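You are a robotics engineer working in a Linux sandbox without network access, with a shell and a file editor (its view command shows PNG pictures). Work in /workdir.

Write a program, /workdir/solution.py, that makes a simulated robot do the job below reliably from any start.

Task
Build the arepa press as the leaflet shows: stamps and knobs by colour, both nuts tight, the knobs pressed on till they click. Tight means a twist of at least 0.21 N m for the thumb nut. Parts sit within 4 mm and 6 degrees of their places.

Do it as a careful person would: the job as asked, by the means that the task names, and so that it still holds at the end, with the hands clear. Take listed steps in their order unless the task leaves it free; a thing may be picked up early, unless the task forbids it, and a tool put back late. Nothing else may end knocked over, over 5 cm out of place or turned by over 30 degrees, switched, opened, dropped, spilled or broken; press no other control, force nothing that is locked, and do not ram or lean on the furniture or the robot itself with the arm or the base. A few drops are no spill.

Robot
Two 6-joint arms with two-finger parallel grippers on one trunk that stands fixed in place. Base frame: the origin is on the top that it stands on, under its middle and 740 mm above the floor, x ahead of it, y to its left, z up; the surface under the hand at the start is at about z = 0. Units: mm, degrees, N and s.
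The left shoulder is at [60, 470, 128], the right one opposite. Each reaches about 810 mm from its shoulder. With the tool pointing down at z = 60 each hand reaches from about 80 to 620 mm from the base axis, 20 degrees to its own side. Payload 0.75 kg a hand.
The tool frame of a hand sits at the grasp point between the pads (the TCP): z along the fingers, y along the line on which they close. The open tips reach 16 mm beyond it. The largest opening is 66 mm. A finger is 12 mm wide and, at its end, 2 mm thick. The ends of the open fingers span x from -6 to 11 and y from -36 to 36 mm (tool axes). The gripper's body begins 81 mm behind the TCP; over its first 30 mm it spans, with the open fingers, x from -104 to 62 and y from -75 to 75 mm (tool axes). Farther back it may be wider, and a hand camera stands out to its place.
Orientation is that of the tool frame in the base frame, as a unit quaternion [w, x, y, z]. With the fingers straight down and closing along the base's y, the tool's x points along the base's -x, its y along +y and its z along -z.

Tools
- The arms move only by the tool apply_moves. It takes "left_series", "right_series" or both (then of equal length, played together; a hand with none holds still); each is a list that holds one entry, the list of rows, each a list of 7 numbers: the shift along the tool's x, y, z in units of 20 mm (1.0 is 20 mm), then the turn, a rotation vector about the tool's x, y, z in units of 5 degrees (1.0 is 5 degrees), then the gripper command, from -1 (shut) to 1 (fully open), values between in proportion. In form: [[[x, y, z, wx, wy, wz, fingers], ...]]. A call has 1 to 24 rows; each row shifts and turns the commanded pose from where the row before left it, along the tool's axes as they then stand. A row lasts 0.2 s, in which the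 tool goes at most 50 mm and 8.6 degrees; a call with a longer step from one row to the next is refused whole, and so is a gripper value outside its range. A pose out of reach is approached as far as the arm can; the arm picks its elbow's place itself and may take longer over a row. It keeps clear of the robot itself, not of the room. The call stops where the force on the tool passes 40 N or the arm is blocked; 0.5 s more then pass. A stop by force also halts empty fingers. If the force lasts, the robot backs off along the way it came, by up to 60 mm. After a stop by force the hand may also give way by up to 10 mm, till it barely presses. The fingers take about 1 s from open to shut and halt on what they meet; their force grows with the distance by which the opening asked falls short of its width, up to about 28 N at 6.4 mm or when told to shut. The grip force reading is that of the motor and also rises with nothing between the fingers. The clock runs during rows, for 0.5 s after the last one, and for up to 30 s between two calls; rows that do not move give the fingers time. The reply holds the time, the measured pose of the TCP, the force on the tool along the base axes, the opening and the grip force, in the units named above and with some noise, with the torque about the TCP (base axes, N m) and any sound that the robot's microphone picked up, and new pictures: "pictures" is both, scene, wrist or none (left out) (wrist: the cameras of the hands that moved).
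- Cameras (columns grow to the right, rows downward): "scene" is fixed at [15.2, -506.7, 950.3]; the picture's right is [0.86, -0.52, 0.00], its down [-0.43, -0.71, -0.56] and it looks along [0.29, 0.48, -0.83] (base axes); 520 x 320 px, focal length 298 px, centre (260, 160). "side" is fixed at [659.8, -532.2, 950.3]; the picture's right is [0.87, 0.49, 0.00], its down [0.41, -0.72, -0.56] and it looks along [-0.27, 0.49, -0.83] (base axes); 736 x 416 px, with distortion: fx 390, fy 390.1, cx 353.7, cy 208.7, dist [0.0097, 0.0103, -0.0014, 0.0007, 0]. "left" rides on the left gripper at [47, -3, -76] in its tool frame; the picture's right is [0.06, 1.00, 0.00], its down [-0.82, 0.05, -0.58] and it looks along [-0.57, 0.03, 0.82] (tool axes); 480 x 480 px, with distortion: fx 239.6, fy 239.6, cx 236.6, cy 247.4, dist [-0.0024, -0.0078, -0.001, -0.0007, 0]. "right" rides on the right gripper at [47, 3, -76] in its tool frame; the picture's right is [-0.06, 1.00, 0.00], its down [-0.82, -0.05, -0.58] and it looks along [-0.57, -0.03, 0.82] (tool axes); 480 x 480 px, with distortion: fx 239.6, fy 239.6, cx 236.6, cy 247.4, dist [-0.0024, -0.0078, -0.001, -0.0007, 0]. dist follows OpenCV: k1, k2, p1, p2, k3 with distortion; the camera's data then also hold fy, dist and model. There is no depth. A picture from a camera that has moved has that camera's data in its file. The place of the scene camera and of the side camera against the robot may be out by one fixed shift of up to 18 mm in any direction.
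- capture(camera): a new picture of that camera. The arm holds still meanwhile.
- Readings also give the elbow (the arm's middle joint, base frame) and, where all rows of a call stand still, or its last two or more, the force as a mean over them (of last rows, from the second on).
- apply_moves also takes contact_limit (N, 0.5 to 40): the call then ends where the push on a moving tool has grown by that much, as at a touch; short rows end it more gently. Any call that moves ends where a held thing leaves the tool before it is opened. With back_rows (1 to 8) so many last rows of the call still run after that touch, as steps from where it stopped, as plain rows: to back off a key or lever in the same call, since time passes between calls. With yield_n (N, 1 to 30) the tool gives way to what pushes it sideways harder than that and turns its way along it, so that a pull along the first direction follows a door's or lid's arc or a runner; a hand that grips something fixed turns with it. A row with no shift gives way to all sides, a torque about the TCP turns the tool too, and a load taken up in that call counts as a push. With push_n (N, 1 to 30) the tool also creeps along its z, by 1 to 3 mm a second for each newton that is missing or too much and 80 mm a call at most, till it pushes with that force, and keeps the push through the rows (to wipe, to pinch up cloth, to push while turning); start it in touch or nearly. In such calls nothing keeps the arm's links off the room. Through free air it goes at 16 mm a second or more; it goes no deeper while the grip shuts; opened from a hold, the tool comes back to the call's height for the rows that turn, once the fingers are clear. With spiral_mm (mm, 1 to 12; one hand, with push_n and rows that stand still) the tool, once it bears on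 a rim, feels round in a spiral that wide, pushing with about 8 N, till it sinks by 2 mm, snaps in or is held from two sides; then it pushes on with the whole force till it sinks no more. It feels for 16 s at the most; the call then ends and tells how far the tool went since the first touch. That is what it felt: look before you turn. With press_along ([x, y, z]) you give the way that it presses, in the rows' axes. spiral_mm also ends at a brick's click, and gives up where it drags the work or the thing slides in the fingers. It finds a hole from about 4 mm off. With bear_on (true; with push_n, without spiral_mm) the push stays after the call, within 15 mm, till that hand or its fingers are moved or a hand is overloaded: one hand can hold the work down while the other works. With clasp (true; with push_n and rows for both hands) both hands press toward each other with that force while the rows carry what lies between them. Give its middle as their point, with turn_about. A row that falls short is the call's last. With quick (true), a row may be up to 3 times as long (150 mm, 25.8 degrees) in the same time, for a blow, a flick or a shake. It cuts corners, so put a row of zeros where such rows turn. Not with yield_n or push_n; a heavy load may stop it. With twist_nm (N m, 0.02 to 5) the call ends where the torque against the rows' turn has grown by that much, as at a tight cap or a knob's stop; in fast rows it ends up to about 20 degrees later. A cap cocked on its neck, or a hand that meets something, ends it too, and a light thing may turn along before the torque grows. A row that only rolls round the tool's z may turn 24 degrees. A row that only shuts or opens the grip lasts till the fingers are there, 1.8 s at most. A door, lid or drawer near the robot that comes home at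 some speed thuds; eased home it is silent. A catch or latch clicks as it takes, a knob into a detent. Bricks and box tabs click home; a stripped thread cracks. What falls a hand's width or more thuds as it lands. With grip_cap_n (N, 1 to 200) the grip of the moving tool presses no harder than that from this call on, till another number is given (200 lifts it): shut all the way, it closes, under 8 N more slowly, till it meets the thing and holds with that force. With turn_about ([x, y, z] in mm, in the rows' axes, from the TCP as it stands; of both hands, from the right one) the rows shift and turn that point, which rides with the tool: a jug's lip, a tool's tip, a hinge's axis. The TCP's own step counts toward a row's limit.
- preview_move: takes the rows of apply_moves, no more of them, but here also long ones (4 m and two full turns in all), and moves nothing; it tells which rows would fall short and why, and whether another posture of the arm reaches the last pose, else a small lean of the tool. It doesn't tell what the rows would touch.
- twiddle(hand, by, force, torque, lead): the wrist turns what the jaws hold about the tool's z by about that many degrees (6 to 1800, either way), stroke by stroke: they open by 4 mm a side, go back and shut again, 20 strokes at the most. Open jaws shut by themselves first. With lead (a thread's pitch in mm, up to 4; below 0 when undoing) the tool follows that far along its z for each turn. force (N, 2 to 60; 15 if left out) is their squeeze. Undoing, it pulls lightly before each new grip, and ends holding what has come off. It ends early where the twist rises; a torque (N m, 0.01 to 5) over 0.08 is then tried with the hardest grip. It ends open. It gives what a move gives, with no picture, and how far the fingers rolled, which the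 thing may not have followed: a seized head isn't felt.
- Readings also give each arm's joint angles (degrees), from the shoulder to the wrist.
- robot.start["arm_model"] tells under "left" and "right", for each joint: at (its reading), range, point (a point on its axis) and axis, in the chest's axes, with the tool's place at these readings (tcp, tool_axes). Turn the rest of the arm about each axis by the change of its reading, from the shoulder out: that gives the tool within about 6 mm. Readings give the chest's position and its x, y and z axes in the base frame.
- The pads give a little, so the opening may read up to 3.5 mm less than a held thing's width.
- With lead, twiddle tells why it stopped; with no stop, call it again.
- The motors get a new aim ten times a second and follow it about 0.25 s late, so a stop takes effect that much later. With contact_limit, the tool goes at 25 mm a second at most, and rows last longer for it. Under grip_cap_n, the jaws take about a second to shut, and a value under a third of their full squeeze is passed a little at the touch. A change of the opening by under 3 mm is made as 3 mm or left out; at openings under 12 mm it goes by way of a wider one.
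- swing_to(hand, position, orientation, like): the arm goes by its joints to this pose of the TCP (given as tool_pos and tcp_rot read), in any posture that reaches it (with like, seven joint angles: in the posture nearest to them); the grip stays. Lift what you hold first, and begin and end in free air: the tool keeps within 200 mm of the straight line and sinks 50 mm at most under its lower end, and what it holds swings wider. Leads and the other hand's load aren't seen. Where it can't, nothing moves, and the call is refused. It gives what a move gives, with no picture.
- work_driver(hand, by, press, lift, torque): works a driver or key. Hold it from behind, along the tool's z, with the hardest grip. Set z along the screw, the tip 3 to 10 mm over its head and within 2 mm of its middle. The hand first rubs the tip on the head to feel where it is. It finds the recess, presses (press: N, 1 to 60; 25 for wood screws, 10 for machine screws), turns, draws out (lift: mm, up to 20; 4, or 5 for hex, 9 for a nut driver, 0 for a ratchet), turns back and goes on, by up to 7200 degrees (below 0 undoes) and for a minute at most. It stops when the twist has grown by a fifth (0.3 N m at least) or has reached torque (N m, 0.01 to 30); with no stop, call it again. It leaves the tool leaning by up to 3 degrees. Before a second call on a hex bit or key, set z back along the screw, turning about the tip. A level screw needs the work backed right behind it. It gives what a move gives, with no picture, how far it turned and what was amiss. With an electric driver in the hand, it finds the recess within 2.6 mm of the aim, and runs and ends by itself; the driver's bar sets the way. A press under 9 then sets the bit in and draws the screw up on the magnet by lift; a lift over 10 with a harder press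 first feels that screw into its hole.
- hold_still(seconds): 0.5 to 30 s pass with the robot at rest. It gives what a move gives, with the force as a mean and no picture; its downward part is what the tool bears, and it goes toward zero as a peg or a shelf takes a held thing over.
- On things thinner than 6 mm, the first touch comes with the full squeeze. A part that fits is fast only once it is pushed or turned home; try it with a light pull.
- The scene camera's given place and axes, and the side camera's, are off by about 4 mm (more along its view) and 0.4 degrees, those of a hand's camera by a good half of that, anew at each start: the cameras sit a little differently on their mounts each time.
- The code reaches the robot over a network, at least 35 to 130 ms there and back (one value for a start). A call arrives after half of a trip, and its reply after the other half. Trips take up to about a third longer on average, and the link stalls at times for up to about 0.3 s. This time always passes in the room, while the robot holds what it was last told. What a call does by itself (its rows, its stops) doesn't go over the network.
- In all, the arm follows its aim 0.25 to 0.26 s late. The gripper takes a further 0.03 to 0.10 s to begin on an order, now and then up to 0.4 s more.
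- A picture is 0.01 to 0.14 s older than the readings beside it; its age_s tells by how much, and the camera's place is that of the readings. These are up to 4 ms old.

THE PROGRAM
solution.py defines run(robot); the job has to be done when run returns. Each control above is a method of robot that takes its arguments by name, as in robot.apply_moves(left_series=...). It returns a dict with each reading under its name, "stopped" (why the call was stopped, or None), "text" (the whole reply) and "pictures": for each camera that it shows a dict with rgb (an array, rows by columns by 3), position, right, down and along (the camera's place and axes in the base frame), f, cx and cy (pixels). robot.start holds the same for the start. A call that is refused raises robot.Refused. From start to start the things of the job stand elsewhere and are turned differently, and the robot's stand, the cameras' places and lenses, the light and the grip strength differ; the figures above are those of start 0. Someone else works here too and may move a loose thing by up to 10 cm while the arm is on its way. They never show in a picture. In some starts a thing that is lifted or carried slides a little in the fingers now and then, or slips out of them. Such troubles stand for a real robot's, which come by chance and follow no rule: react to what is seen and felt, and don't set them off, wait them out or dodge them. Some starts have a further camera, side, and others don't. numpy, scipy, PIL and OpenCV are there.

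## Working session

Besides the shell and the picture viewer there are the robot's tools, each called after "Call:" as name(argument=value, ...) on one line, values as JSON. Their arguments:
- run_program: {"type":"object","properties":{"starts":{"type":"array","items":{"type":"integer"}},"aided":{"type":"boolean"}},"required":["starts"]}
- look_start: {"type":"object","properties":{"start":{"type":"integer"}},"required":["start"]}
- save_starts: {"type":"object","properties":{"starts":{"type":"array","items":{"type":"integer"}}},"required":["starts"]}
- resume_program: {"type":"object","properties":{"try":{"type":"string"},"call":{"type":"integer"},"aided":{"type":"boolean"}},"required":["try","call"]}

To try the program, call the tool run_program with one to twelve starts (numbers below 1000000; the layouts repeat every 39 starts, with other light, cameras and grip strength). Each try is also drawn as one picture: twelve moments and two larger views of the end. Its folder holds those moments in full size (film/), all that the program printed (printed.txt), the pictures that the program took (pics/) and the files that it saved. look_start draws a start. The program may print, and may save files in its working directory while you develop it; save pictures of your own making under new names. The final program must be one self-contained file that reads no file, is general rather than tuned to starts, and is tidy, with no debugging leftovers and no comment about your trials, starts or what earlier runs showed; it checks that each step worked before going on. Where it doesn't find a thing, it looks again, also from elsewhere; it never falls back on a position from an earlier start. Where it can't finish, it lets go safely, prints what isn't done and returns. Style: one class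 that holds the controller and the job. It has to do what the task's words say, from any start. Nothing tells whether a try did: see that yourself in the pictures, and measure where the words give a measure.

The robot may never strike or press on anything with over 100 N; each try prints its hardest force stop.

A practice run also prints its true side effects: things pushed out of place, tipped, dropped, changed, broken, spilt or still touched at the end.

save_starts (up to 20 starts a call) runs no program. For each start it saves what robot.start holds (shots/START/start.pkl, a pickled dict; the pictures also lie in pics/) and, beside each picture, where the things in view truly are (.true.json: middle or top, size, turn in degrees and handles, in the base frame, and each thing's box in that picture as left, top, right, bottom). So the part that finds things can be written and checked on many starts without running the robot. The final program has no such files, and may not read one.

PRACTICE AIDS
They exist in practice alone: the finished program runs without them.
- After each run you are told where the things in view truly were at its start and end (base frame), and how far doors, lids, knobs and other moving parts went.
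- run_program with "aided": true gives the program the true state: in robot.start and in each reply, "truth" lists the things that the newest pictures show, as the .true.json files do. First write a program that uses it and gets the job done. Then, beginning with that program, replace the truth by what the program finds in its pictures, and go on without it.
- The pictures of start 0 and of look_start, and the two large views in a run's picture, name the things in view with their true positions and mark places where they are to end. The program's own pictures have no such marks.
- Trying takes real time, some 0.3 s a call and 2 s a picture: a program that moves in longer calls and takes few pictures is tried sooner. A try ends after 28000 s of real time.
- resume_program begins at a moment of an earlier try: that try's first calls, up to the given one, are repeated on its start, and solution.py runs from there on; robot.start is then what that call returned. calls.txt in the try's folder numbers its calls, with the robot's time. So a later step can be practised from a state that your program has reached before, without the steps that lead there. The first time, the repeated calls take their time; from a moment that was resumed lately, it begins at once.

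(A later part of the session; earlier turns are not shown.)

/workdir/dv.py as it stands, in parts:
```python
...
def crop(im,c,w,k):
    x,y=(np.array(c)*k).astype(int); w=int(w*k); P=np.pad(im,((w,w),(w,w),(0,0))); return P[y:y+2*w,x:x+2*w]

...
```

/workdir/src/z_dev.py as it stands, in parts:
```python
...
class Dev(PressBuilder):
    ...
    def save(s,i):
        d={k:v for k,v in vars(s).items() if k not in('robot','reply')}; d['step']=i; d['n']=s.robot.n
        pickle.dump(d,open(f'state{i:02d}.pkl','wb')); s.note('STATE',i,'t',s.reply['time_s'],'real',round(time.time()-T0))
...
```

Call:
run_program(starts=[123,125,126,127,128,129,130,131,132,133,134,135])

```text
start 123: the program ran to its end; ended at 1426 s after 668 calls; force stops 0; side effects: none; picture: runs/031_start123/film.png
truly, at the start (base frame, mm): arepa press bed middle [406.0, -42.0, 52.0], turned -93.0 degrees; mould ring middle [115.0, -166.0, 14.0], turned 162.0 degrees; yellow dough stamp middle [285.0, -219.0, 56.0], turned -28.0 degrees; mould ring middle [542.0, 377.0, 14.0], turned 47.0 degrees; red dough stamp middle [145.0, 228.0, 56.0], turned 176.0 degrees; mould ring middle [378.0, -432.0, 14.0], turned 27.0 degrees; green dough stamp middle [489.0, -427.0, 56.0], turned -68.0 degrees; mould ring middle [447.0, 319.0, 14.0], turned 146.0 degrees; blue dough stamp middle [351.0, 307.0, 56.0], turned 150.0 degrees; guide bridge middle [262.0, 31.0, 18.0], turned -93.0 degrees; spacer sleeve middle [278.0, 282.0, 28.0], turned 150.0 degrees; spacer sleeve middle [464.0, -294.0, 28.0], turned 78.0 degrees; yellow palm knob middle [337.0, 388.0, 15.0], turned 88.0 degrees; red palm knob middle [636.0, -341.0, 15.0], turned -157.0 degrees; green palm knob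 middle [393.0, 207.0, 15.0], turned -131.0 degrees; blue palm knob middle [512.0, -212.0, 15.0], turned 4.0 degrees
truly, at the end (base frame, mm): arepa press bed middle [406.0, -42.0, 52.0], turned -93.0 degrees; mould ring middle [405.0, -78.0, 29.0], turned 128.0 degrees; yellow dough stamp middle [412.0, 66.0, 71.0], turned 54.0 degrees; mould ring middle [413.0, 65.0, 29.0], turned -7.0 degrees; red dough stamp middle [409.0, -6.0, 71.0], turned -167.0 degrees; mould ring middle [402.0, -150.0, 29.0], turned 122.0 degrees; green dough stamp middle [405.0, -77.0, 71.0], turned -27.0 degrees; mould ring middle [409.0, -7.0, 29.0], turned 100.0 degrees; blue dough stamp middle [402.0, -150.0, 71.0], turned 46.0 degrees; guide bridge middle [407.0, -42.0, 82.0], turned -93.0 degrees; spacer sleeve middle [416.0, 119.0, 48.0], turned 132.0 degrees; spacer sleeve middle [400.0, -203.0, 48.0], turned 123.0 degrees; yellow palm knob middle [412.0, 66.0, 130.0], turned 54.0 degrees; red palm knob middle [409.0, -6.0, 130.0], turned -117.0 degrees; green palm knob middle [405.0, -77.0, 130.0], turned 164.0 degrees; blue palm knob middle [402.0, -150.0, 130.0], turned 17.0 degrees
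The press is built.

start 125: the program ran to its end; ended at 1645 s after 783 calls; force stops 1, the hardest at 40 N; side effects: none; picture: runs/031_start125/film.png
truly, at the start (base frame, mm): arepa press bed middle [398.0, -138.0, 52.0], turned -90.0 degrees; mould ring middle [473.0, -575.0, 14.0], turned -117.0 degrees; yellow dough stamp middle [185.0, -388.0, 56.0], turned -5.0 degrees; mould ring middle [358.0, 306.0, 14.0], turned 41.0 degrees; red dough stamp middle [227.0, 257.0, 56.0], turned 21.0 degrees; mould ring middle [209.0, -289.0, 14.0], turned 132.0 degrees; green dough stamp middle [378.0, -400.0, 56.0], turned 64.0 degrees; mould ring middle [476.0, 336.0, 14.0], turned -13.0 degrees; blue dough stamp middle [299.0, 91.0, 56.0], turned -171.0 degrees; guide bridge middle [195.0, 10.0, 6.0], turned -88.0 degrees; spacer sleeve middle [499.0, 4.0, 28.0], turned 51.0 degrees; spacer sleeve middle [536.0, -293.0, 28.0], turned -177.0 degrees; yellow palm knob middle [571.0, 216.0, 15.0], turned -174.0 degrees; red palm knob middle [453.0, -366.0, 15.0], turned 32.0 degrees; green palm knob middle [450.0, 161.0, 15.0], turned -5.0 degrees; blue palm knob middle [543.0, -358.0, 15.0], turned -82.0 degrees
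truly, at the end (base frame, mm): arepa press bed middle [398.0, -138.0, 52.0], turned -90.0 degrees; mould ring middle [402.0, -245.0, 29.0], turned -50.0 degrees; yellow dough stamp middle [400.0, -29.0, 71.0], turned -147.0 degrees; mould ring middle [401.0, -101.0, 29.0], turned -5.0 degrees; red dough stamp middle [401.0, -101.0, 71.0], turned -3.0 degrees; mould ring middle [400.0, -174.0, 29.0], turned 137.0 degrees; green dough stamp middle [401.0, -174.0, 71.0], turned 92.0 degrees; mould ring middle [400.0, -29.0, 29.0], turned -71.0 degrees; blue dough stamp middle [402.0, -245.0, 71.0], turned 158.0 degrees; guide bridge middle [401.0, -138.0, 82.0], turned -90.0 degrees; spacer sleeve middle [400.0, 24.0, 48.0], turned 47.0 degrees; spacer sleeve middle [401.0, -299.0, 48.0], turned -128.0 degrees; yellow palm knob middle [400.0, -29.0, 130.0], turned 156.0 degrees; red palm knob middle [401.0, -101.0, 130.0], turned -8.0 degrees; green palm knob middle [401.0, -174.0, 130.0], turned -59.0 degrees; blue palm knob middle [402.0, -245.0, 130.0], turned -48.0 degrees
Trouble: the ring slipped out of the fingers
The press is built.

start 126: the program ran to its end; ended at 1637 s after 773 calls; force stops 0; side effects: none; picture: runs/031_start126/film.png
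truly, at the start (base frame, mm): arepa press bed middle [394.0, -98.0, 52.0], turned -89.0 degrees; mould ring middle [279.0, -351.0, 14.0], turned 59.0 degrees; yellow dough stamp middle [291.0, -489.0, 56.0], turned 55.0 degrees; mould ring middle [246.0, 111.0, 14.0], turned 81.0 degrees; red dough stamp middle [384.0, 197.0, 56.0], turned 106.0 degrees; mould ring middle [469.0, -333.0, 14.0], turned -101.0 degrees; green dough stamp middle [378.0, -541.0, 56.0], turned -36.0 degrees; mould ring middle [105.0, 126.0, 14.0], turned -180.0 degrees; blue dough stamp middle [472.0, 294.0, 56.0], turned 119.0 degrees; guide bridge middle [209.0, -115.0, 14.0], turned -120.0 degrees; spacer sleeve middle [524.0, 26.0, 28.0], turned -152.0 degrees; spacer sleeve middle [570.0, -146.0, 28.0], turned -73.0 degrees; yellow palm knob middle [464.0, 151.0, 15.0], turned 7.0 degrees; red palm knob middle [529.0, -500.0, 15.0], turned -154.0 degrees; green palm knob middle [565.0, 88.0, 15.0], turned 80.0 degrees; blue palm knob middle [548.0, -342.0, 15.0], turned -139.0 degrees
truly, at the end (base frame, mm): arepa press bed middle [394.0, -98.0, 52.0], turned -89.0 degrees; mould ring middle [398.0, -206.0, 29.0], turned 85.0 degrees; yellow dough stamp middle [394.0, 9.0, 71.0], turned -114.0 degrees; mould ring middle [396.0, -62.0, 29.0], turned 85.0 degrees; red dough stamp middle [397.0, -63.0, 71.0], turned 83.0 degrees; mould ring middle [398.0, -134.0, 29.0], turned -75.0 degrees; green dough stamp middle [398.0, -134.0, 71.0], turned 24.0 degrees; mould ring middle [395.0, 10.0, 29.0], turned 134.0 degrees; blue dough stamp middle [399.0, -206.0, 71.0], turned 0.0 degrees; guide bridge middle [396.0, -98.0, 82.0], turned -89.0 degrees; spacer sleeve middle [393.0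, 64.0, 48.0], turned -160.0 degrees; spacer sleeve middle [400.0, -260.0, 48.0], turned -65.0 degrees; yellow palm knob middle [394.0, 9.0, 130.0], turned -12.0 degrees; red palm knob middle [397.0, -63.0, 130.0], turned -101.0 degrees; green palm knob middle [398.0, -134.0, 130.0], turned 14.0 degrees; blue palm knob middle [399.0, -206.0, 130.0], turned -101.0 degrees
Trouble: the ring slipped out of the fingers
Trouble: the stamp slipped out of the fingers
Trouble: the stamp slipped out of the fingers
The press is built.

start 127: the program ran to its end; ended at 1567 s after 733 calls; force stops 0; side effects: none; picture: runs/031_start127/film.png
truly, at the start (base frame, mm): arepa press bed middle [463.0, -33.0, 52.0], turned -91.0 degrees; mould ring middle [592.0, -302.0, 14.0], turned -23.0 degrees; yellow dough stamp middle [171.0, -360.0, 56.0], turned -160.0 degrees; mould ring middle [268.0, 237.0, 14.0], turned -41.0 degrees; red dough stamp middle [284.0, 349.0, 56.0], turned -117.0 degrees; mould ring middle [552.0, -457.0, 14.0], turned -87.0 degrees; green dough stamp middle [324.0, -339.0, 56.0], turned -144.0 degrees; mould ring middle [484.0, 414.0, 14.0], turned -171.0 degrees; blue dough stamp middle [377.0, 237.0, 56.0], turned -59.0 degrees; guide bridge middle [255.0, -7.0, 14.0], turned -54.0 degrees; spacer sleeve middle [527.0, 228.0, 28.0], turned -13.0 degrees; spacer sleeve middle [255.0, -301.0, 28.0], turned -171.0 degrees; yellow palm knob middle [448.0, 346.0, 15.0], turned -2.0 degrees; red palm knob middle [353.0, -267.0, 15.0], turned -168.0 degrees; green palm knob middle [553.0, 319.0, 15.0], turned -153.0 degrees; blue palm knob middle [438.0, -278.0, 15.0], turned -28.0 degrees
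truly, at the end (base frame, mm): arepa press bed middle [463.0, -33.0, 52.0], turned -91.0 degrees; mould ring middle [463.0, -69.0, 29.0], turned 4.0 degrees; yellow dough stamp middle [467.0, 74.0, 71.0], turned 66.0 degrees; mould ring middle [465.0, 2.0, 29.0], turned -40.0 degrees; red dough stamp middle [465.0, 2.0, 71.0], turned -137.0 degrees; mould ring middle [463.0, -141.0, 29.0], turned -33.0 degrees; green dough stamp middle [464.0, -69.0, 71.0], turned -126.0 degrees; mould ring middle [467.0, 74.0, 29.0], turned -147.0 degrees; blue dough stamp middle [463.0, -141.0, 71.0], turned -98.0 degrees; guide bridge middle [465.0, -34.0, 82.0], turned -91.0 degrees; spacer sleeve middle [462.0, -195.0, 48.0], turned -155.0 degrees; yellow palm knob middle [467.0, 74.0, 130.0], turned -31.0 degrees; red palm knob middle [465.0, 2.0, 130.0], turned -160.0 degrees; green palm knob middle [464.0, -69.0, 130.0], turned 122.0 degrees; blue palm knob middle [463.0, -141.0, 130.0], turned -30.0 degrees; thumb nut middle [467.0, 129.0, 97.0], turned 55.0 degrees
The press is built.

start 128: the program ran to its end; ended at 1483 s after 696 calls; force stops 0; side effects: none; picture: runs/031_start128/film.png
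truly, at the start (base frame, mm): arepa press bed middle [440.0, -88.0, 52.0], turned -94.0 degrees; mould ring middle [158.0, -213.0, 14.0], turned 23.0 degrees; yellow dough stamp middle [195.0, -410.0, 56.0], turned 175.0 degrees; mould ring middle [145.0, -103.0, 14.0], turned 128.0 degrees; red dough stamp middle [269.0, 312.0, 56.0], turned -103.0 degrees; mould ring middle [440.0, -580.0, 14.0], turned 80.0 degrees; green dough stamp middle [348.0, -432.0, 56.0], turned 92.0 degrees; mould ring middle [143.0, 124.0, 14.0], turned 135.0 degrees; blue dough stamp middle [318.0, 217.0, 56.0], turned -154.0 degrees; guide bridge middle [307.0, -78.0, 18.0], turned -80.0 degrees; spacer sleeve middle [543.0, 137.0, 28.0], turned 164.0 degrees; spacer sleeve middle [452.0, -398.0, 28.0], turned 82.0 degrees; yellow palm knob middle [567.0, 272.0, 15.0], turned -176.0 degrees; red palm knob middle [410.0, -478.0, 15.0], turned 0.0 degrees; green palm knob middle [434.0, 163.0, 15.0], turned 22.0 degrees; blue palm knob middle [514.0, -361.0, 15.0], turned -82.0 degrees
truly, at the end (base frame, mm): arepa press bed middle [439.0, -88.0, 52.0], turned -94.0 degrees; mould ring middle [439.0, -124.0, 29.0], turned 12.0 degrees; yellow dough stamp middle [450.0, 20.0, 71.0], turned 10.0 degrees; mould ring middle [444.0, -52.0, 29.0], turned 101.0 degrees; red dough stamp middle [445.0, -52.0, 71.0], turned -167.0 degrees; mould ring middle [433.0, -195.0, 29.0], turned 150.0 degrees; green dough stamp middle [439.0, -123.0, 71.0], turned 128.0 degrees; mould ring middle [450.0, 20.0, 29.0], turned 107.0 degrees; blue dough stamp middle [433.0, -195.0, 71.0], turned 142.0 degrees; guide bridge middle [442.0, -88.0, 82.0], turned -94.0 degrees; spacer sleeve middle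 [453.0, 73.0, 48.0], turned 141.0 degrees; spacer sleeve middle [429.0, -250.0, 48.0], turned 114.0 degrees; yellow palm knob middle [450.0, 20.0, 130.0], turned 156.0 degrees; red palm knob middle [445.0, -52.0, 130.0], turned 49.0 degrees; green palm knob middle [439.0, -123.0, 130.0], turned -47.0 degrees; blue palm knob middle [433.0, -195.0, 130.0], turned -60.0 degrees
The press is built.

start 129: the program ran to its end; ended at 1558 s after 731 calls; force stops 0; side effects: none; picture: runs/031_start129/film.png
truly, at the start (base frame, mm): arepa press bed middle [418.0, -120.0, 52.0], turned -90.0 degrees; mould ring middle [442.0, -557.0, 14.0], turned -38.0 degrees; yellow dough stamp middle [288.0, -562.0, 56.0], turned -52.0 degrees; mould ring middle [229.0, 146.0, 14.0], turned -144.0 degrees; red dough stamp middle [197.0, 279.0, 56.0], turned 133.0 degrees; mould ring middle [270.0, -416.0, 14.0], turned 64.0 degrees; green dough stamp middle [380.0, -387.0, 56.0], turned 39.0 degrees; mould ring middle [407.0, 139.0, 14.0], turned -101.0 degrees; blue dough stamp middle [367.0, 228.0, 56.0], turned 43.0 degrees; guide bridge middle [210.0, -101.0, 14.0], turned 78.0 degrees; spacer sleeve middle [327.0, 66.0, 28.0], turned 6.0 degrees; spacer sleeve middle [464.0, -453.0, 28.0], turned 175.0 degrees; yellow palm knob middle [520.0, 214.0, 15.0], turned -92.0 degrees; red palm knob middle [627.0, -489.0, 15.0], turned -35.0 degrees; green palm knob middle [672.0, 158.0, 15.0], turned -105.0 degrees; blue palm knob middle [473.0, -373.0, 15.0], turned -86.0 degrees
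truly, at the end (base frame, mm): arepa press bed middle [418.0, -120.0, 52.0], turned -90.0 degrees; mould ring middle [420.0, -227.0, 29.0], turned 22.0 degrees; yellow dough stamp middle [420.0, -11.0, 71.0], turned 21.0 degrees; mould ring middle [421.0, -11.0, 29.0], turned -159.0 degrees; red dough stamp middle [420.0, -83.0, 71.0], turned 111.0 degrees; mould ring middle [420.0, -155.0, 29.0], turned 155.0 degrees; green dough stamp middle [421.0, -156.0, 71.0], turned 65.0 degrees; mould ring middle [421.0, -83.0, 29.0], turned 171.0 degrees; blue dough stamp middle [420.0, -227.0, 71.0], turned -10.0 degrees; guide bridge middle [421.0, -120.0, 82.0], turned 90.0 degrees; spacer sleeve middle [420.0, 42.0, 48.0], turned 16.0 degrees; spacer sleeve middle [420.0, -282.0, 48.0], turned -129.0 degrees; yellow palm knob middle [420.0, -11.0, 130.0], turned -115.0 degrees; red palm knob middle [420.0, -83.0, 130.0], turned 15.0 degrees; green palm knob middle [421.0, -156.0, 130.0], turned -147.0 degrees; blue palm knob middle [420.0, -227.0, 130.0], turned -25.0 degrees
The press is built.

start 130: the program ran to its end; ended at 1503 s after 702 calls; force stops 0; side effects: none; picture: runs/031_start130/film.png
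truly, at the start (base frame, mm): arepa press bed middle [411.0, -42.0, 52.0], turned -94.0 degrees; mould ring middle [213.0, -363.0, 14.0], turned 50.0 degrees; yellow dough stamp middle [388.0, -296.0, 56.0], turned 11.0 degrees; mould ring middle [621.0, 312.0, 14.0], turned -40.0 degrees; red dough stamp middle [273.0, 411.0, 56.0], turned 40.0 degrees; mould ring middle [294.0, -459.0, 14.0], turned -78.0 degrees; green dough stamp middle [478.0, -416.0, 56.0], turned 171.0 degrees; mould ring middle [219.0, 242.0, 14.0], turned 8.0 degrees; blue dough stamp middle [571.0, 222.0, 56.0], turned 171.0 degrees; guide bridge middle [231.0, -134.0, 14.0], turned 67.0 degrees; spacer sleeve middle [555.0, -59.0, 28.0], turned 135.0 degrees; spacer sleeve middle [492.0, -306.0, 28.0], turned -94.0 degrees; yellow palm knob middle [526.0, 374.0, 15.0], turned -71.0 degrees; red palm knob middle [576.0, -375.0, 15.0], turned 142.0 degrees; green palm knob middle [473.0, 187.0, 15.0], turned -80.0 degrees; blue palm knob middle [596.0, -270.0, 15.0], turned 130.0 degrees
truly, at the end (base frame, mm): arepa press bed middle [411.0, -42.0, 52.0], turned -94.0 degrees; mould ring middle [409.0, -77.0, 29.0], turned 61.0 degrees; yellow dough stamp middle [420.0, 66.0, 71.0], turned 112.0 degrees; mould ring middle [420.0, 65.0, 29.0], turned 18.0 degrees; red dough stamp middle [415.0, -5.0, 71.0], turned 90.0 degrees; mould ring middle [404.0, -149.0, 29.0], turned -16.0 degrees; green dough stamp middle [409.0, -77.0, 71.0], turned -148.0 degrees; mould ring middle [415.0, -6.0, 29.0], turned -4.0 degrees; blue dough stamp middle [405.0, -149.0, 71.0], turned 58.0 degrees; guide bridge middle [413.0, -41.0, 82.0], turned 86.0 degrees; spacer sleeve middle [424.0, 120.0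, 48.0], turned -172.0 degrees; spacer sleeve middle [401.0, -203.0, 48.0], turned -45.0 degrees; yellow palm knob middle [420.0, 66.0, 130.0], turned -108.0 degrees; red palm knob middle [415.0, -5.0, 130.0], turned -178.0 degrees; green palm knob middle [409.0, -77.0, 130.0], turned 170.0 degrees; blue palm knob middle [405.0, -149.0, 130.0], turned 152.0 degrees
The press is built.

start 131: the program ran to its end; ended at 1359 s after 661 calls; force stops 0; side effects: none; picture: runs/031_start131/film.png
truly, at the start (base frame, mm): arepa press bed middle [394.0, -23.0, 52.0], turned -91.0 degrees; mould ring middle [125.0, -76.0, 14.0], turned -46.0 degrees; yellow dough stamp middle [211.0, -399.0, 56.0], turned -46.0 degrees; mould ring middle [201.0, 287.0, 14.0], turned 125.0 degrees; red dough stamp middle [341.0, 318.0, 56.0], turned 52.0 degrees; mould ring middle [427.0, -267.0, 14.0], turned -106.0 degrees; green dough stamp middle [441.0, -498.0, 56.0], turned -176.0 degrees; mould ring middle [121.0, 60.0, 14.0], turned 144.0 degrees; blue dough stamp middle [324.0, 415.0, 56.0], turned -84.0 degrees; guide bridge middle [291.0, -17.0, 18.0], turned -92.0 degrees; spacer sleeve middle [535.0, 103.0, 28.0], turned 76.0 degrees; spacer sleeve middle [147.0, -182.0, 28.0], turned -174.0 degrees; yellow palm knob middle [402.0, 207.0, 15.0], turned -11.0 degrees; red palm knob middle [647.0, -348.0, 15.0], turned 91.0 degrees; green palm knob middle [497.0, 160.0, 15.0], turned -64.0 degrees; blue palm knob middle [509.0, -210.0, 15.0], turned 141.0 degrees
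truly, at the end (base frame, mm): arepa press bed middle [394.0, -23.0, 52.0], turned -91.0 degrees; mould ring middle [395.0, -59.0, 29.0], turned -75.0 degrees; yellow dough stamp middle [397.0, 86.0, 71.0], turned -145.0 degrees; mould ring middle [397.0, 86.0, 29.0], turned 128.0 degrees; red dough stamp middle [396.0, 13.0, 71.0], turned 27.0 degrees; mould ring middle [394.0, -131.0, 29.0], turned -106.0 degrees; green dough stamp middle [395.0, -58.0, 71.0], turned -119.0 degrees; mould ring middle [396.0, 12.0, 29.0], turned -177.0 degrees; blue dough stamp middle [394.0, -130.0, 71.0], turned -175.0 degrees; guide bridge middle [395.0, -22.0, 82.0], turned -91.0 degrees; spacer sleeve middle [397.0, 140.0, 48.0], turned 53.0 degrees; spacer sleeve middle [393.0, -185.0, 48.0], turned -177.0 degrees; yellow palm knob middle [397.0, 86.0, 130.0], turned 21.0 degrees; red palm knob middle [396.0, 13.0, 130.0], turned 131.0 degrees; green palm knob middle [395.0, -58.0, 130.0], turned -127.0 degrees; blue palm knob middle [394.0, -130.0, 130.0], turned 156.0 degrees
The press is built.

start 132: the program ran to its end; ended at 1512 s after 711 calls; force stops 2, the hardest at 40 N; side effects: none; picture: runs/031_start132/film.png
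truly, at the start (base frame, mm): arepa press bed middle [423.0, -145.0, 52.0], turned -90.0 degrees; mould ring middle [410.0, -580.0, 14.0], turned 172.0 degrees; yellow dough stamp middle [221.0, -415.0, 56.0], turned 0.0 degrees; mould ring middle [262.0, 314.0, 14.0], turned -76.0 degrees; red dough stamp middle [358.0, 94.0, 56.0], turned 60.0 degrees; mould ring middle [229.0, -524.0, 14.0], turned -87.0 degrees; green dough stamp middle [447.0, -488.0, 56.0], turned -110.0 degrees; mould ring middle [263.0, 78.0, 14.0], turned 146.0 degrees; blue dough stamp middle [362.0, 257.0, 56.0], turned 61.0 degrees; guide bridge middle [214.0, -167.0, 14.0], turned 124.0 degrees; spacer sleeve middle [586.0, 136.0, 28.0], turned 18.0 degrees; spacer sleeve middle [323.0, -398.0, 28.0], turned -51.0 degrees; yellow palm knob middle [482.0, 100.0, 15.0], turned 129.0 degrees; red palm knob middle [673.0, -424.0, 15.0], turned -34.0 degrees; green palm knob middle [662.0, 133.0, 15.0], turned -58.0 degrees; blue palm knob middle [522.0, -347.0, 15.0], turned -151.0 degrees
truly, at the end (base frame, mm): arepa press bed middle [423.0, -145.0, 52.0], turned -90.0 degrees; mould ring middle [426.0, -253.0, 29.0], turned -109.0 degrees; yellow dough stamp middle [424.0, -37.0, 71.0], turned -165.0 degrees; mould ring middle [425.0, -37.0, 29.0], turned -120.0 degrees; red dough stamp middle [424.0, -109.0, 71.0], turned 44.0 degrees; mould ring middle [425.0, -180.0, 29.0], turned 117.0 degrees; green dough stamp middle [425.0, -181.0, 71.0], turned -67.0 degrees; mould ring middle [425.0, -109.0, 29.0], turned 122.0 degrees; blue dough stamp middle [426.0, -254.0, 71.0], turned -16.0 degrees; guide bridge middle [425.0, -146.0, 82.0], turned 90.0 degrees; spacer sleeve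 middle [425.0, 17.0, 48.0], turned -1.0 degrees; spacer sleeve middle [425.0, -308.0, 48.0], turned 1.0 degrees; yellow palm knob middle [424.0, -37.0, 130.0], turned 114.0 degrees; red palm knob middle [424.0, -109.0, 130.0], turned -38.0 degrees; green palm knob middle [425.0, -181.0, 130.0], turned -130.0 degrees; blue palm knob middle [426.0, -254.0, 130.0], turned -121.0 degrees
The press is built.

start 133: the program ran to its end; ended at 1542 s after 747 calls; force stops 1, the hardest at 40 N; side effects: none; picture: runs/031_start133/film.png
truly, at the start (base frame, mm): arepa press bed middle [383.0, -125.0, 52.0], turned -90.0 degrees; mould ring middle [553.0, -298.0, 14.0], turned -105.0 degrees; yellow dough stamp middle [140.0, -339.0, 56.0], turned -136.0 degrees; mould ring middle [119.0, 102.0, 14.0], turned 100.0 degrees; red dough stamp middle [281.0, 123.0, 56.0], turned -93.0 degrees; mould ring middle [379.0, -400.0, 14.0], turned -30.0 degrees; green dough stamp middle [510.0, -523.0, 56.0], turned 31.0 degrees; mould ring middle [357.0, 176.0, 14.0], turned -78.0 degrees; blue dough stamp middle [408.0, 268.0, 56.0], turned -13.0 degrees; guide bridge middle [199.0, -117.0, 12.0], turned 63.0 degrees; spacer sleeve middle [653.0, 237.0, 28.0], turned -110.0 degrees; spacer sleeve middle [433.0, -479.0, 28.0], turned 111.0 degrees; yellow palm knob middle [533.0, 204.0, 15.0], turned 160.0 degrees; red palm knob middle [579.0, -447.0, 15.0], turned -110.0 degrees; green palm knob middle [527.0, 93.0, 15.0], turned -178.0 degrees; blue palm knob middle [477.0, -405.0, 15.0], turned -95.0 degrees
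truly, at the end (base frame, mm): arepa press bed middle [384.0, -125.0, 52.0], turned -90.0 degrees; mould ring middle [385.0, -161.0, 29.0], turned -66.0 degrees; yellow dough stamp middle [385.0, -16.0, 71.0], turned 58.0 degrees; mould ring middle [386.0, -88.0, 29.0], turned 36.0 degrees; red dough stamp middle [385.0, -89.0, 71.0], turned -113.0 degrees; mould ring middle [385.0, -233.0, 29.0], turned 10.0 degrees; green dough stamp middle [385.0, -161.0, 71.0], turned 83.0 degrees; mould ring middle [385.0, -16.0, 29.0], turned -158.0 degrees; blue dough stamp middle [385.0, -232.0, 71.0], turned -125.0 degrees; guide bridge middle [385.0, -125.0, 82.0], turned 90.0 degrees; spacer sleeve middle [386.0, 37.0, 48.0], turned -133.0 degrees; spacer sleeve middle [386.0, -287.0, 48.0], turned -174.0 degrees; yellow palm knob middle [385.0, -16.0, 130.0], turned 133.0 degrees; red palm knob middle [385.0, -89.0, 130.0], turned -63.0 degrees; green palm knob middle [385.0, -161.0, 130.0], turned 116.0 degrees; blue palm knob middle [385.0, -232.0, 130.0], turned -68.0 degrees
The press is built.

start 134: the program ran to its end; ended at 1558 s after 731 calls; force stops 0; side effects: none; picture: runs/031_start134/film.png
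truly, at the start (base frame, mm): arepa press bed middle [417.0, -145.0, 52.0], turned -88.0 degrees; mould ring middle [266.0, -250.0, 14.0], turned 172.0 degrees; yellow dough stamp middle [305.0, -462.0, 56.0], turned 164.0 degrees; mould ring middle [315.0, 224.0, 14.0], turned -27.0 degrees; red dough stamp middle [386.0, 110.0, 56.0], turned -11.0 degrees; mould ring middle [356.0, -379.0, 14.0], turned 11.0 degrees; green dough stamp middle [398.0, -527.0, 56.0], turned -8.0 degrees; mould ring middle [290.0, 113.0, 14.0], turned -164.0 degrees; blue dough stamp middle [400.0, 224.0, 56.0], turned 25.0 degrees; guide bridge middle [162.0, -150.0, 6.0], turned -100.0 degrees; spacer sleeve middle [610.0, 147.0, 28.0], turned -155.0 degrees; spacer sleeve middle [560.0, -329.0, 28.0], turned -160.0 degrees; yellow palm knob middle [547.0, 252.0, 15.0], turned 165.0 degrees; red palm knob middle [569.0, -502.0, 15.0], turned 136.0 degrees; green palm knob middle [492.0, 135.0, 15.0], turned -115.0 degrees; blue palm knob middle [498.0, -426.0, 15.0], turned -120.0 degrees
truly, at the end (base frame, mm): arepa press bed middle [417.0, -145.0, 52.0], turned -88.0 degrees; mould ring middle [420.0, -181.0, 29.0], turned 177.0 degrees; yellow dough stamp middle [415.0, -36.0, 71.0], turned -146.0 degrees; mould ring middle [414.0, -36.0, 29.0], turned -75.0 degrees; red dough stamp middle [417.0, -108.0, 71.0], turned -45.0 degrees; mould ring middle [423.0, -252.0, 29.0], turned -53.0 degrees; green dough stamp middle [420.0, -180.0, 71.0], turned 42.0 degrees; mould ring middle [418.0, -108.0, 29.0], turned 171.0 degrees; blue dough stamp middle [423.0, -252.0, 71.0], turned -42.0 degrees; guide bridge middle [419.0, -144.0, 82.0], turned -88.0 degrees; spacer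 sleeve middle [413.0, 17.0, 48.0], turned -167.0 degrees; spacer sleeve middle [424.0, -306.0, 48.0], turned -101.0 degrees; yellow palm knob middle [415.0, -36.0, 130.0], turned 135.0 degrees; red palm knob middle [417.0, -108.0, 130.0], turned -173.0 degrees; green palm knob middle [420.0, -180.0, 130.0], turned -173.0 degrees; blue palm knob middle [423.0, -252.0, 130.0], turned -79.0 degrees
The press is built.

start 135: the program ran to its end; ended at 1696 s after 788 calls; force stops 3, the hardest at 40 N; side effects: none; picture: runs/031_start135/film.png
truly, at the start (base frame, mm): arepa press bed middle [415.0, -134.0, 52.0], turned -89.0 degrees; mould ring middle [259.0, -324.0, 14.0], turned -3.0 degrees; yellow dough stamp middle [324.0, -417.0, 56.0], turned 140.0 degrees; mould ring middle [320.0, 118.0, 14.0], turned -114.0 degrees; red dough stamp middle [225.0, 226.0, 56.0], turned -166.0 degrees; mould ring middle [168.0, -351.0, 14.0], turned 176.0 degrees; green dough stamp middle [357.0, -529.0, 56.0], turned 153.0 degrees; mould ring middle [490.0, 214.0, 14.0], turned 171.0 degrees; blue dough stamp middle [422.0, 355.0, 56.0], turned -136.0 degrees; guide bridge middle [183.0, -57.0, 6.0], turned -95.0 degrees; spacer sleeve middle [557.0, 81.0, 28.0], turned -12.0 degrees; spacer sleeve middle [503.0, -343.0, 28.0], turned -12.0 degrees; yellow palm knob middle [608.0, 141.0, 15.0], turned -115.0 degrees; red palm knob middle [454.0, -414.0, 15.0], turned -132.0 degrees; green palm knob middle [399.0, 150.0, 15.0], turned -106.0 degrees; blue palm knob middle [545.0, -411.0, 15.0], turned -93.0 degrees
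truly, at the end (base frame, mm): arepa press bed middle [415.0, -134.0, 52.0], turned -89.0 degrees; mould ring middle [417.0, -171.0, 29.0], turned 20.0 degrees; yellow dough stamp middle [416.0, -25.0, 71.0], turned -176.0 degrees; mould ring middle [415.0, -25.0, 29.0], turned -130.0 degrees; red dough stamp middle [416.0, -98.0, 71.0], turned 167.0 degrees; mould ring middle [419.0, -242.0, 29.0], turned -97.0 degrees; green dough stamp middle [418.0, -170.0, 71.0], turned -155.0 degrees; mould ring middle [416.0, -98.0, 29.0], turned 145.0 degrees; blue dough stamp middle [419.0, -242.0, 71.0], turned 144.0 degrees; guide bridge middle [417.0, -134.0, 82.0], turned -89.0 degrees; spacer sleeve middle [414.0, 28.0, 48.0], turned -27.0 degrees; spacer sleeve middle [419.0, -295.0, 48.0], turned 48.0 degrees; yellow palm knob middle [416.0, -25.0, 130.0], turned -139.0 degrees; red palm knob middle [416.0, -98.0, 130.0], turned -96.0 degrees; green palm knob middle [418.0, -170.0, 130.0], turned -151.0 degrees; blue palm knob middle [419.0, -242.0, 130.0], turned -54.0 degrees
Trouble: the bridge slipped out of the fingers
The press is built.
```

```bash
cd /workdir && cmp solution.py runs/031_start135/solution.py && echo "solution.py is the tested file"; grep -h -v -E "^[0-9]+ [0-9.]+ s apply_moves$" runs/031_start*/calls.txt | sort | uniq -c | head; cat > tmp/m31.py <<'E'
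import numpy as np
# end truths from the reply: bed x,y,yaw; rings (yellow..blue place); stamps (knobs read the same); sleeves; bridge
D={123:"406 -42 -93;413 65 409 -7 405 -78 402 -150;412 66 409 -6 405 -77 402 -150;416 119 400 -203;407 -42",
125:"398 -138 -90;400 -29 401 -101 400 -174 402 -245;400 -29 401 -101 401 -174 402 -245;400 24 401 -299;401 -138",
126:"394 -98 -89;395 10 396 -62 398 -134 398 -206;394 9 397 -63 398 -134 399 -206;393 64 400 -260;396 -98",
127:"463 -33 -91;467 74 465 2 463 -69 463 -141;467 74 465 2 464 -69 463 -141;467 129 462 -195;465 -34",
128:"439 -88 -94;450 20 444 -52 439 -124 433 -195;450 20 445 -52 439 -123 433 -195;453 73 429 -250;442 -88",
129:"418 -120 -90;421 -11 421 -83 420 -155 420 -227;420 -11 420 -83 421 -156 420 -227;420 42 420 -282;421 -120",
130:"411 -42 -94;420 65 415 -6 409 -77 404 -149;420 66 415 -5 409 -77 405 -149;424 120 401 -203;413 -41",
131:"394 -23 -91;397 86 396 12 395 -59 394 -131;397 86 396 13 395 -58 394 -130;397 140 393 -185;395 -22",
132:"423 -145 -90;425 -37 425 -109 425 -180 426 -253;424 -37 424 -109 425 -181 426 -254;425 17 425 -308;425 -146",
133:"384 -125 -90;385 -16 386 -88 385 -161 385 -233;385 -16 385 -89 385 -161 385 -232;386 37 386 -287;385 -125",
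134:"417 -145 -88;414 -36 418 -108 420 -181 423 -252;415 -36 417 -108 420 -180 423 -252;413 17 424 -306;419 -144",
135:"415 -134 -89;415 -25 416 -98 417 -171 419 -242;416 -25 416 -98 418 -170 419 -242;414 28 419 -295;417 -134"}
X=[-108,-36,36,108]*2+[-162,162,0]
for s,t in D.items():
    v=np.array(t.replace(';',' ').split(),float); a=np.radians(v[2]); R=np.array([[np.cos(a),-np.sin(a)],[np.sin(a),np.cos(a)]])
    p=(v[3:].reshape(-1,2)-v[:2])@R-(0,2)
    print(s,'worst offset %.1f mm'%np.hypot(p[:,0]-X,p[:,1]).max(),end='; ')
E
python tmp/m31.py; python - <<'E'
from PIL import Image, ImageDraw
import glob,os
ds=sorted(glob.glob('/workdir/runs/031_start*'))
im=Image.new('RGB',(6*300,4*300))
for i,d in enumerate(ds):
    for j,h in enumerate(('left','right')):
        f=sorted(glob.glob(f'{d}/pics/*_{h}.png'),key=lambda x:int(os.path.basename(x).split('_')[0]))[-1]
        t=Image.open(f).convert('RGB').resize((300,300),Image.LANCZOS); ImageDraw.Draw(t).text((4,286),d[-3:]+' '+h,fill=(255,0,255))
        k=2*i+j; im.paste(t,(k%6*300,k//6*300))
im.save('/workdir/tmp/final_sheet.png')
E
```

```text
solution.py is the tested file
123 worst offset 1.7 mm; 125 worst offset 2.2 mm; 126 worst offset 1.9 mm; 127 worst offset 1.4 mm; 128 worst offset 1.5 mm; 129 worst offset 1.4 mm; 130 worst offset 1.8 mm; 131 worst offset 2.1 mm; 132 worst offset 1.4 mm; 133 worst offset 1.4 mm; 134 worst offset 1.6 mm; 135 worst offset 1.3 mm; 
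```

View /workdir/tmp/final_sheet.png

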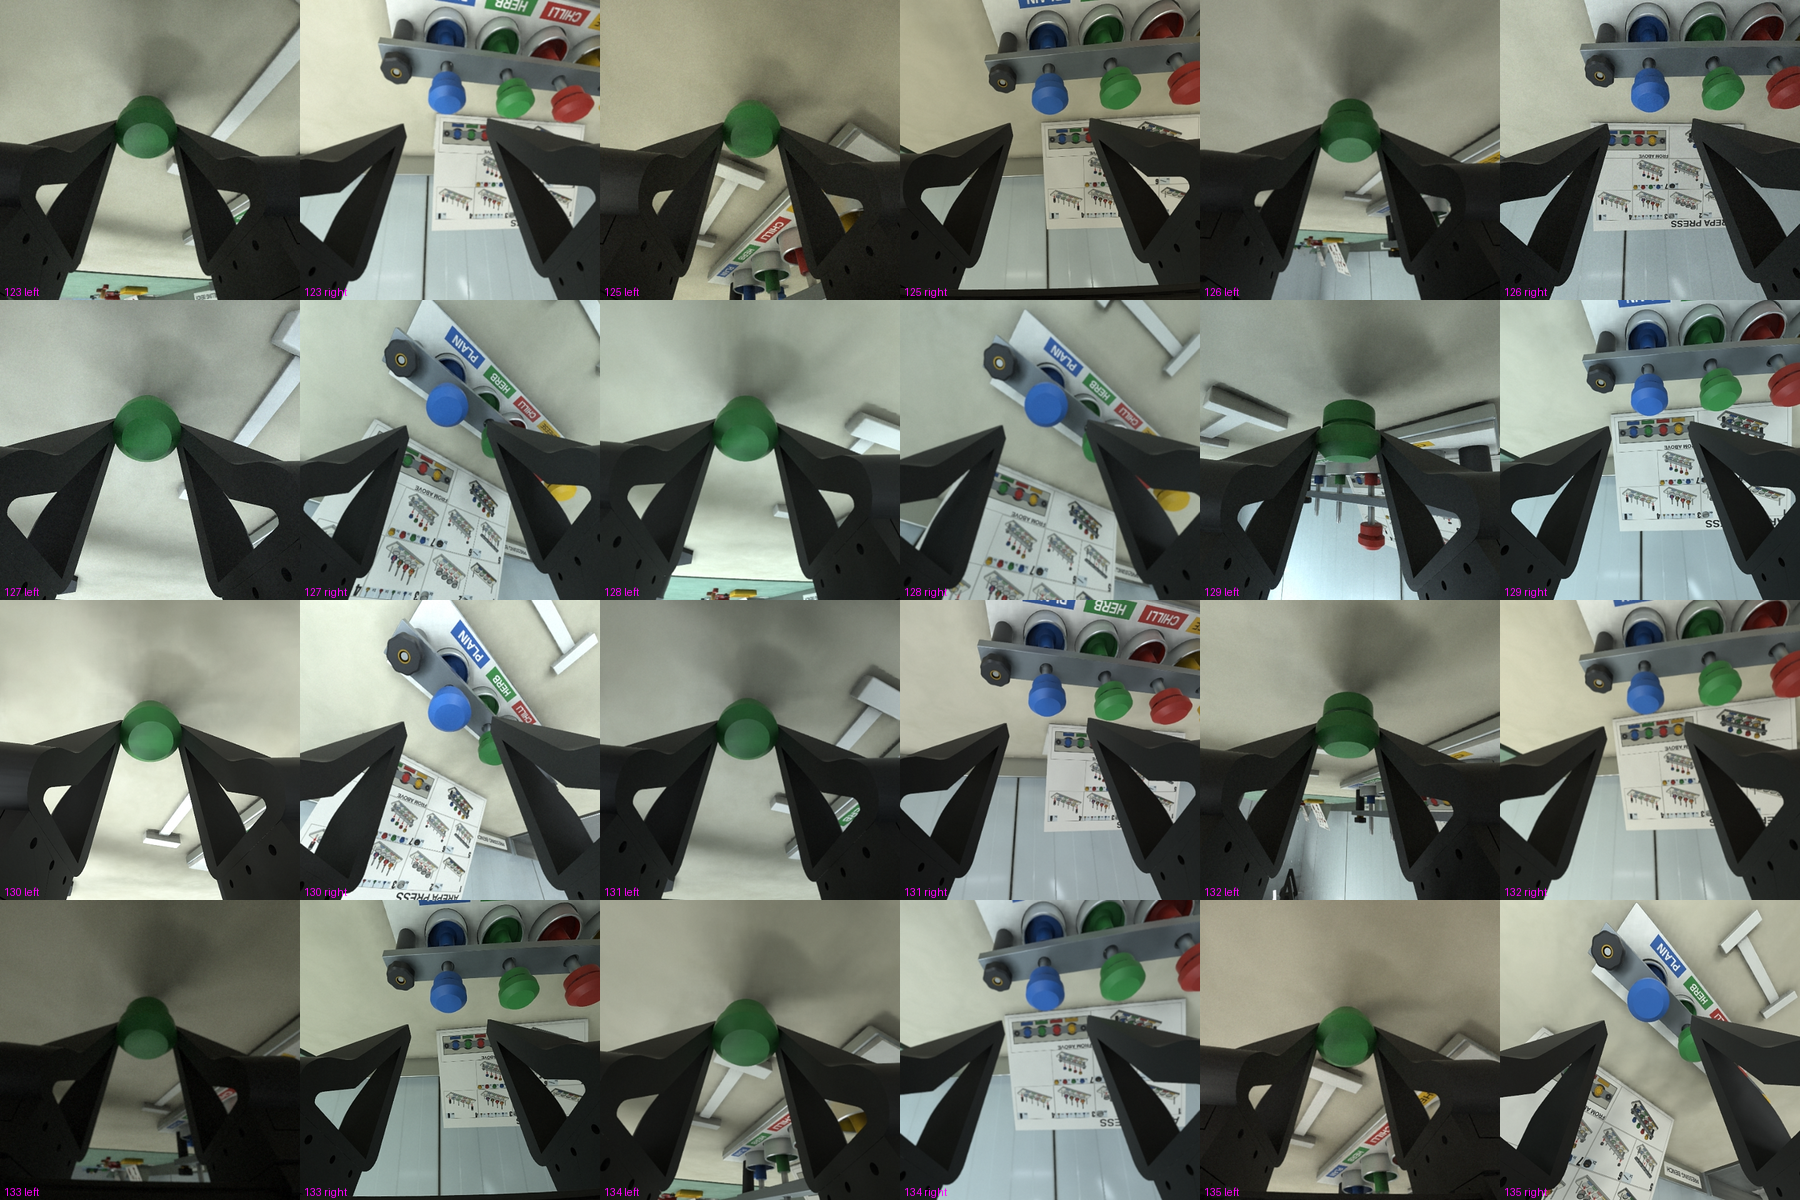

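```bash
cd /workdir && python - <<'E'
from PIL import Image, ImageDraw
import glob,os,numpy as np
ds=sorted(glob.glob('/workdir/runs/031_start*'))
im=Image.new('RGB',(4*360,3*300))
for i,d in enumerate(ds):
    for f in sorted(glob.glob(f'{d}/pics/*.png'),key=lambda x:-int(os.path.basename(x).split('_')[0])):
        a=np.array(Image.open(f).convert('RGB')).astype(float)[100:230,180:300]
        if ((a[...,0]>1.9*a[...,2])&(a[...,1]>1.6*a[...,2])&(a[...,0]>a[...,1])).sum()>2000: break
    t=Image.open(f).convert('RGB').crop((0,0,480,400)).resize((360,300),Image.LANCZOS); ImageDraw.Draw(t).text((4,286),d[-3:]+' '+os.path.basename(f),fill=(255,0,255))
    im.paste(t,(i%4*360,i//4*300))
im.save('/workdir/tmp/final_sheet2.png')
E
```

```text
(no output)
```

View /workdir/tmp/final_sheet2.png

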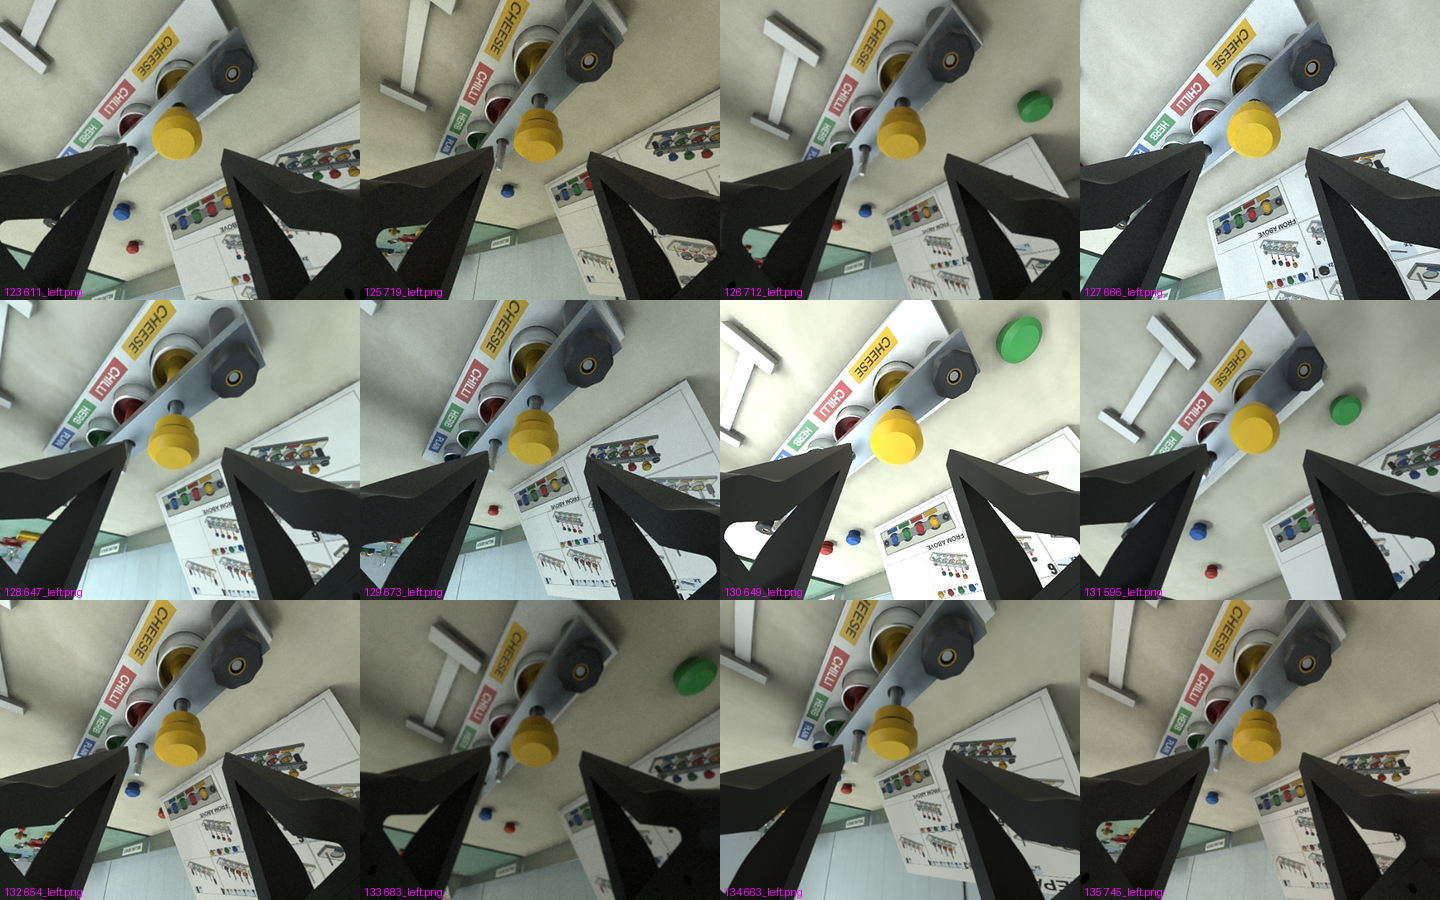

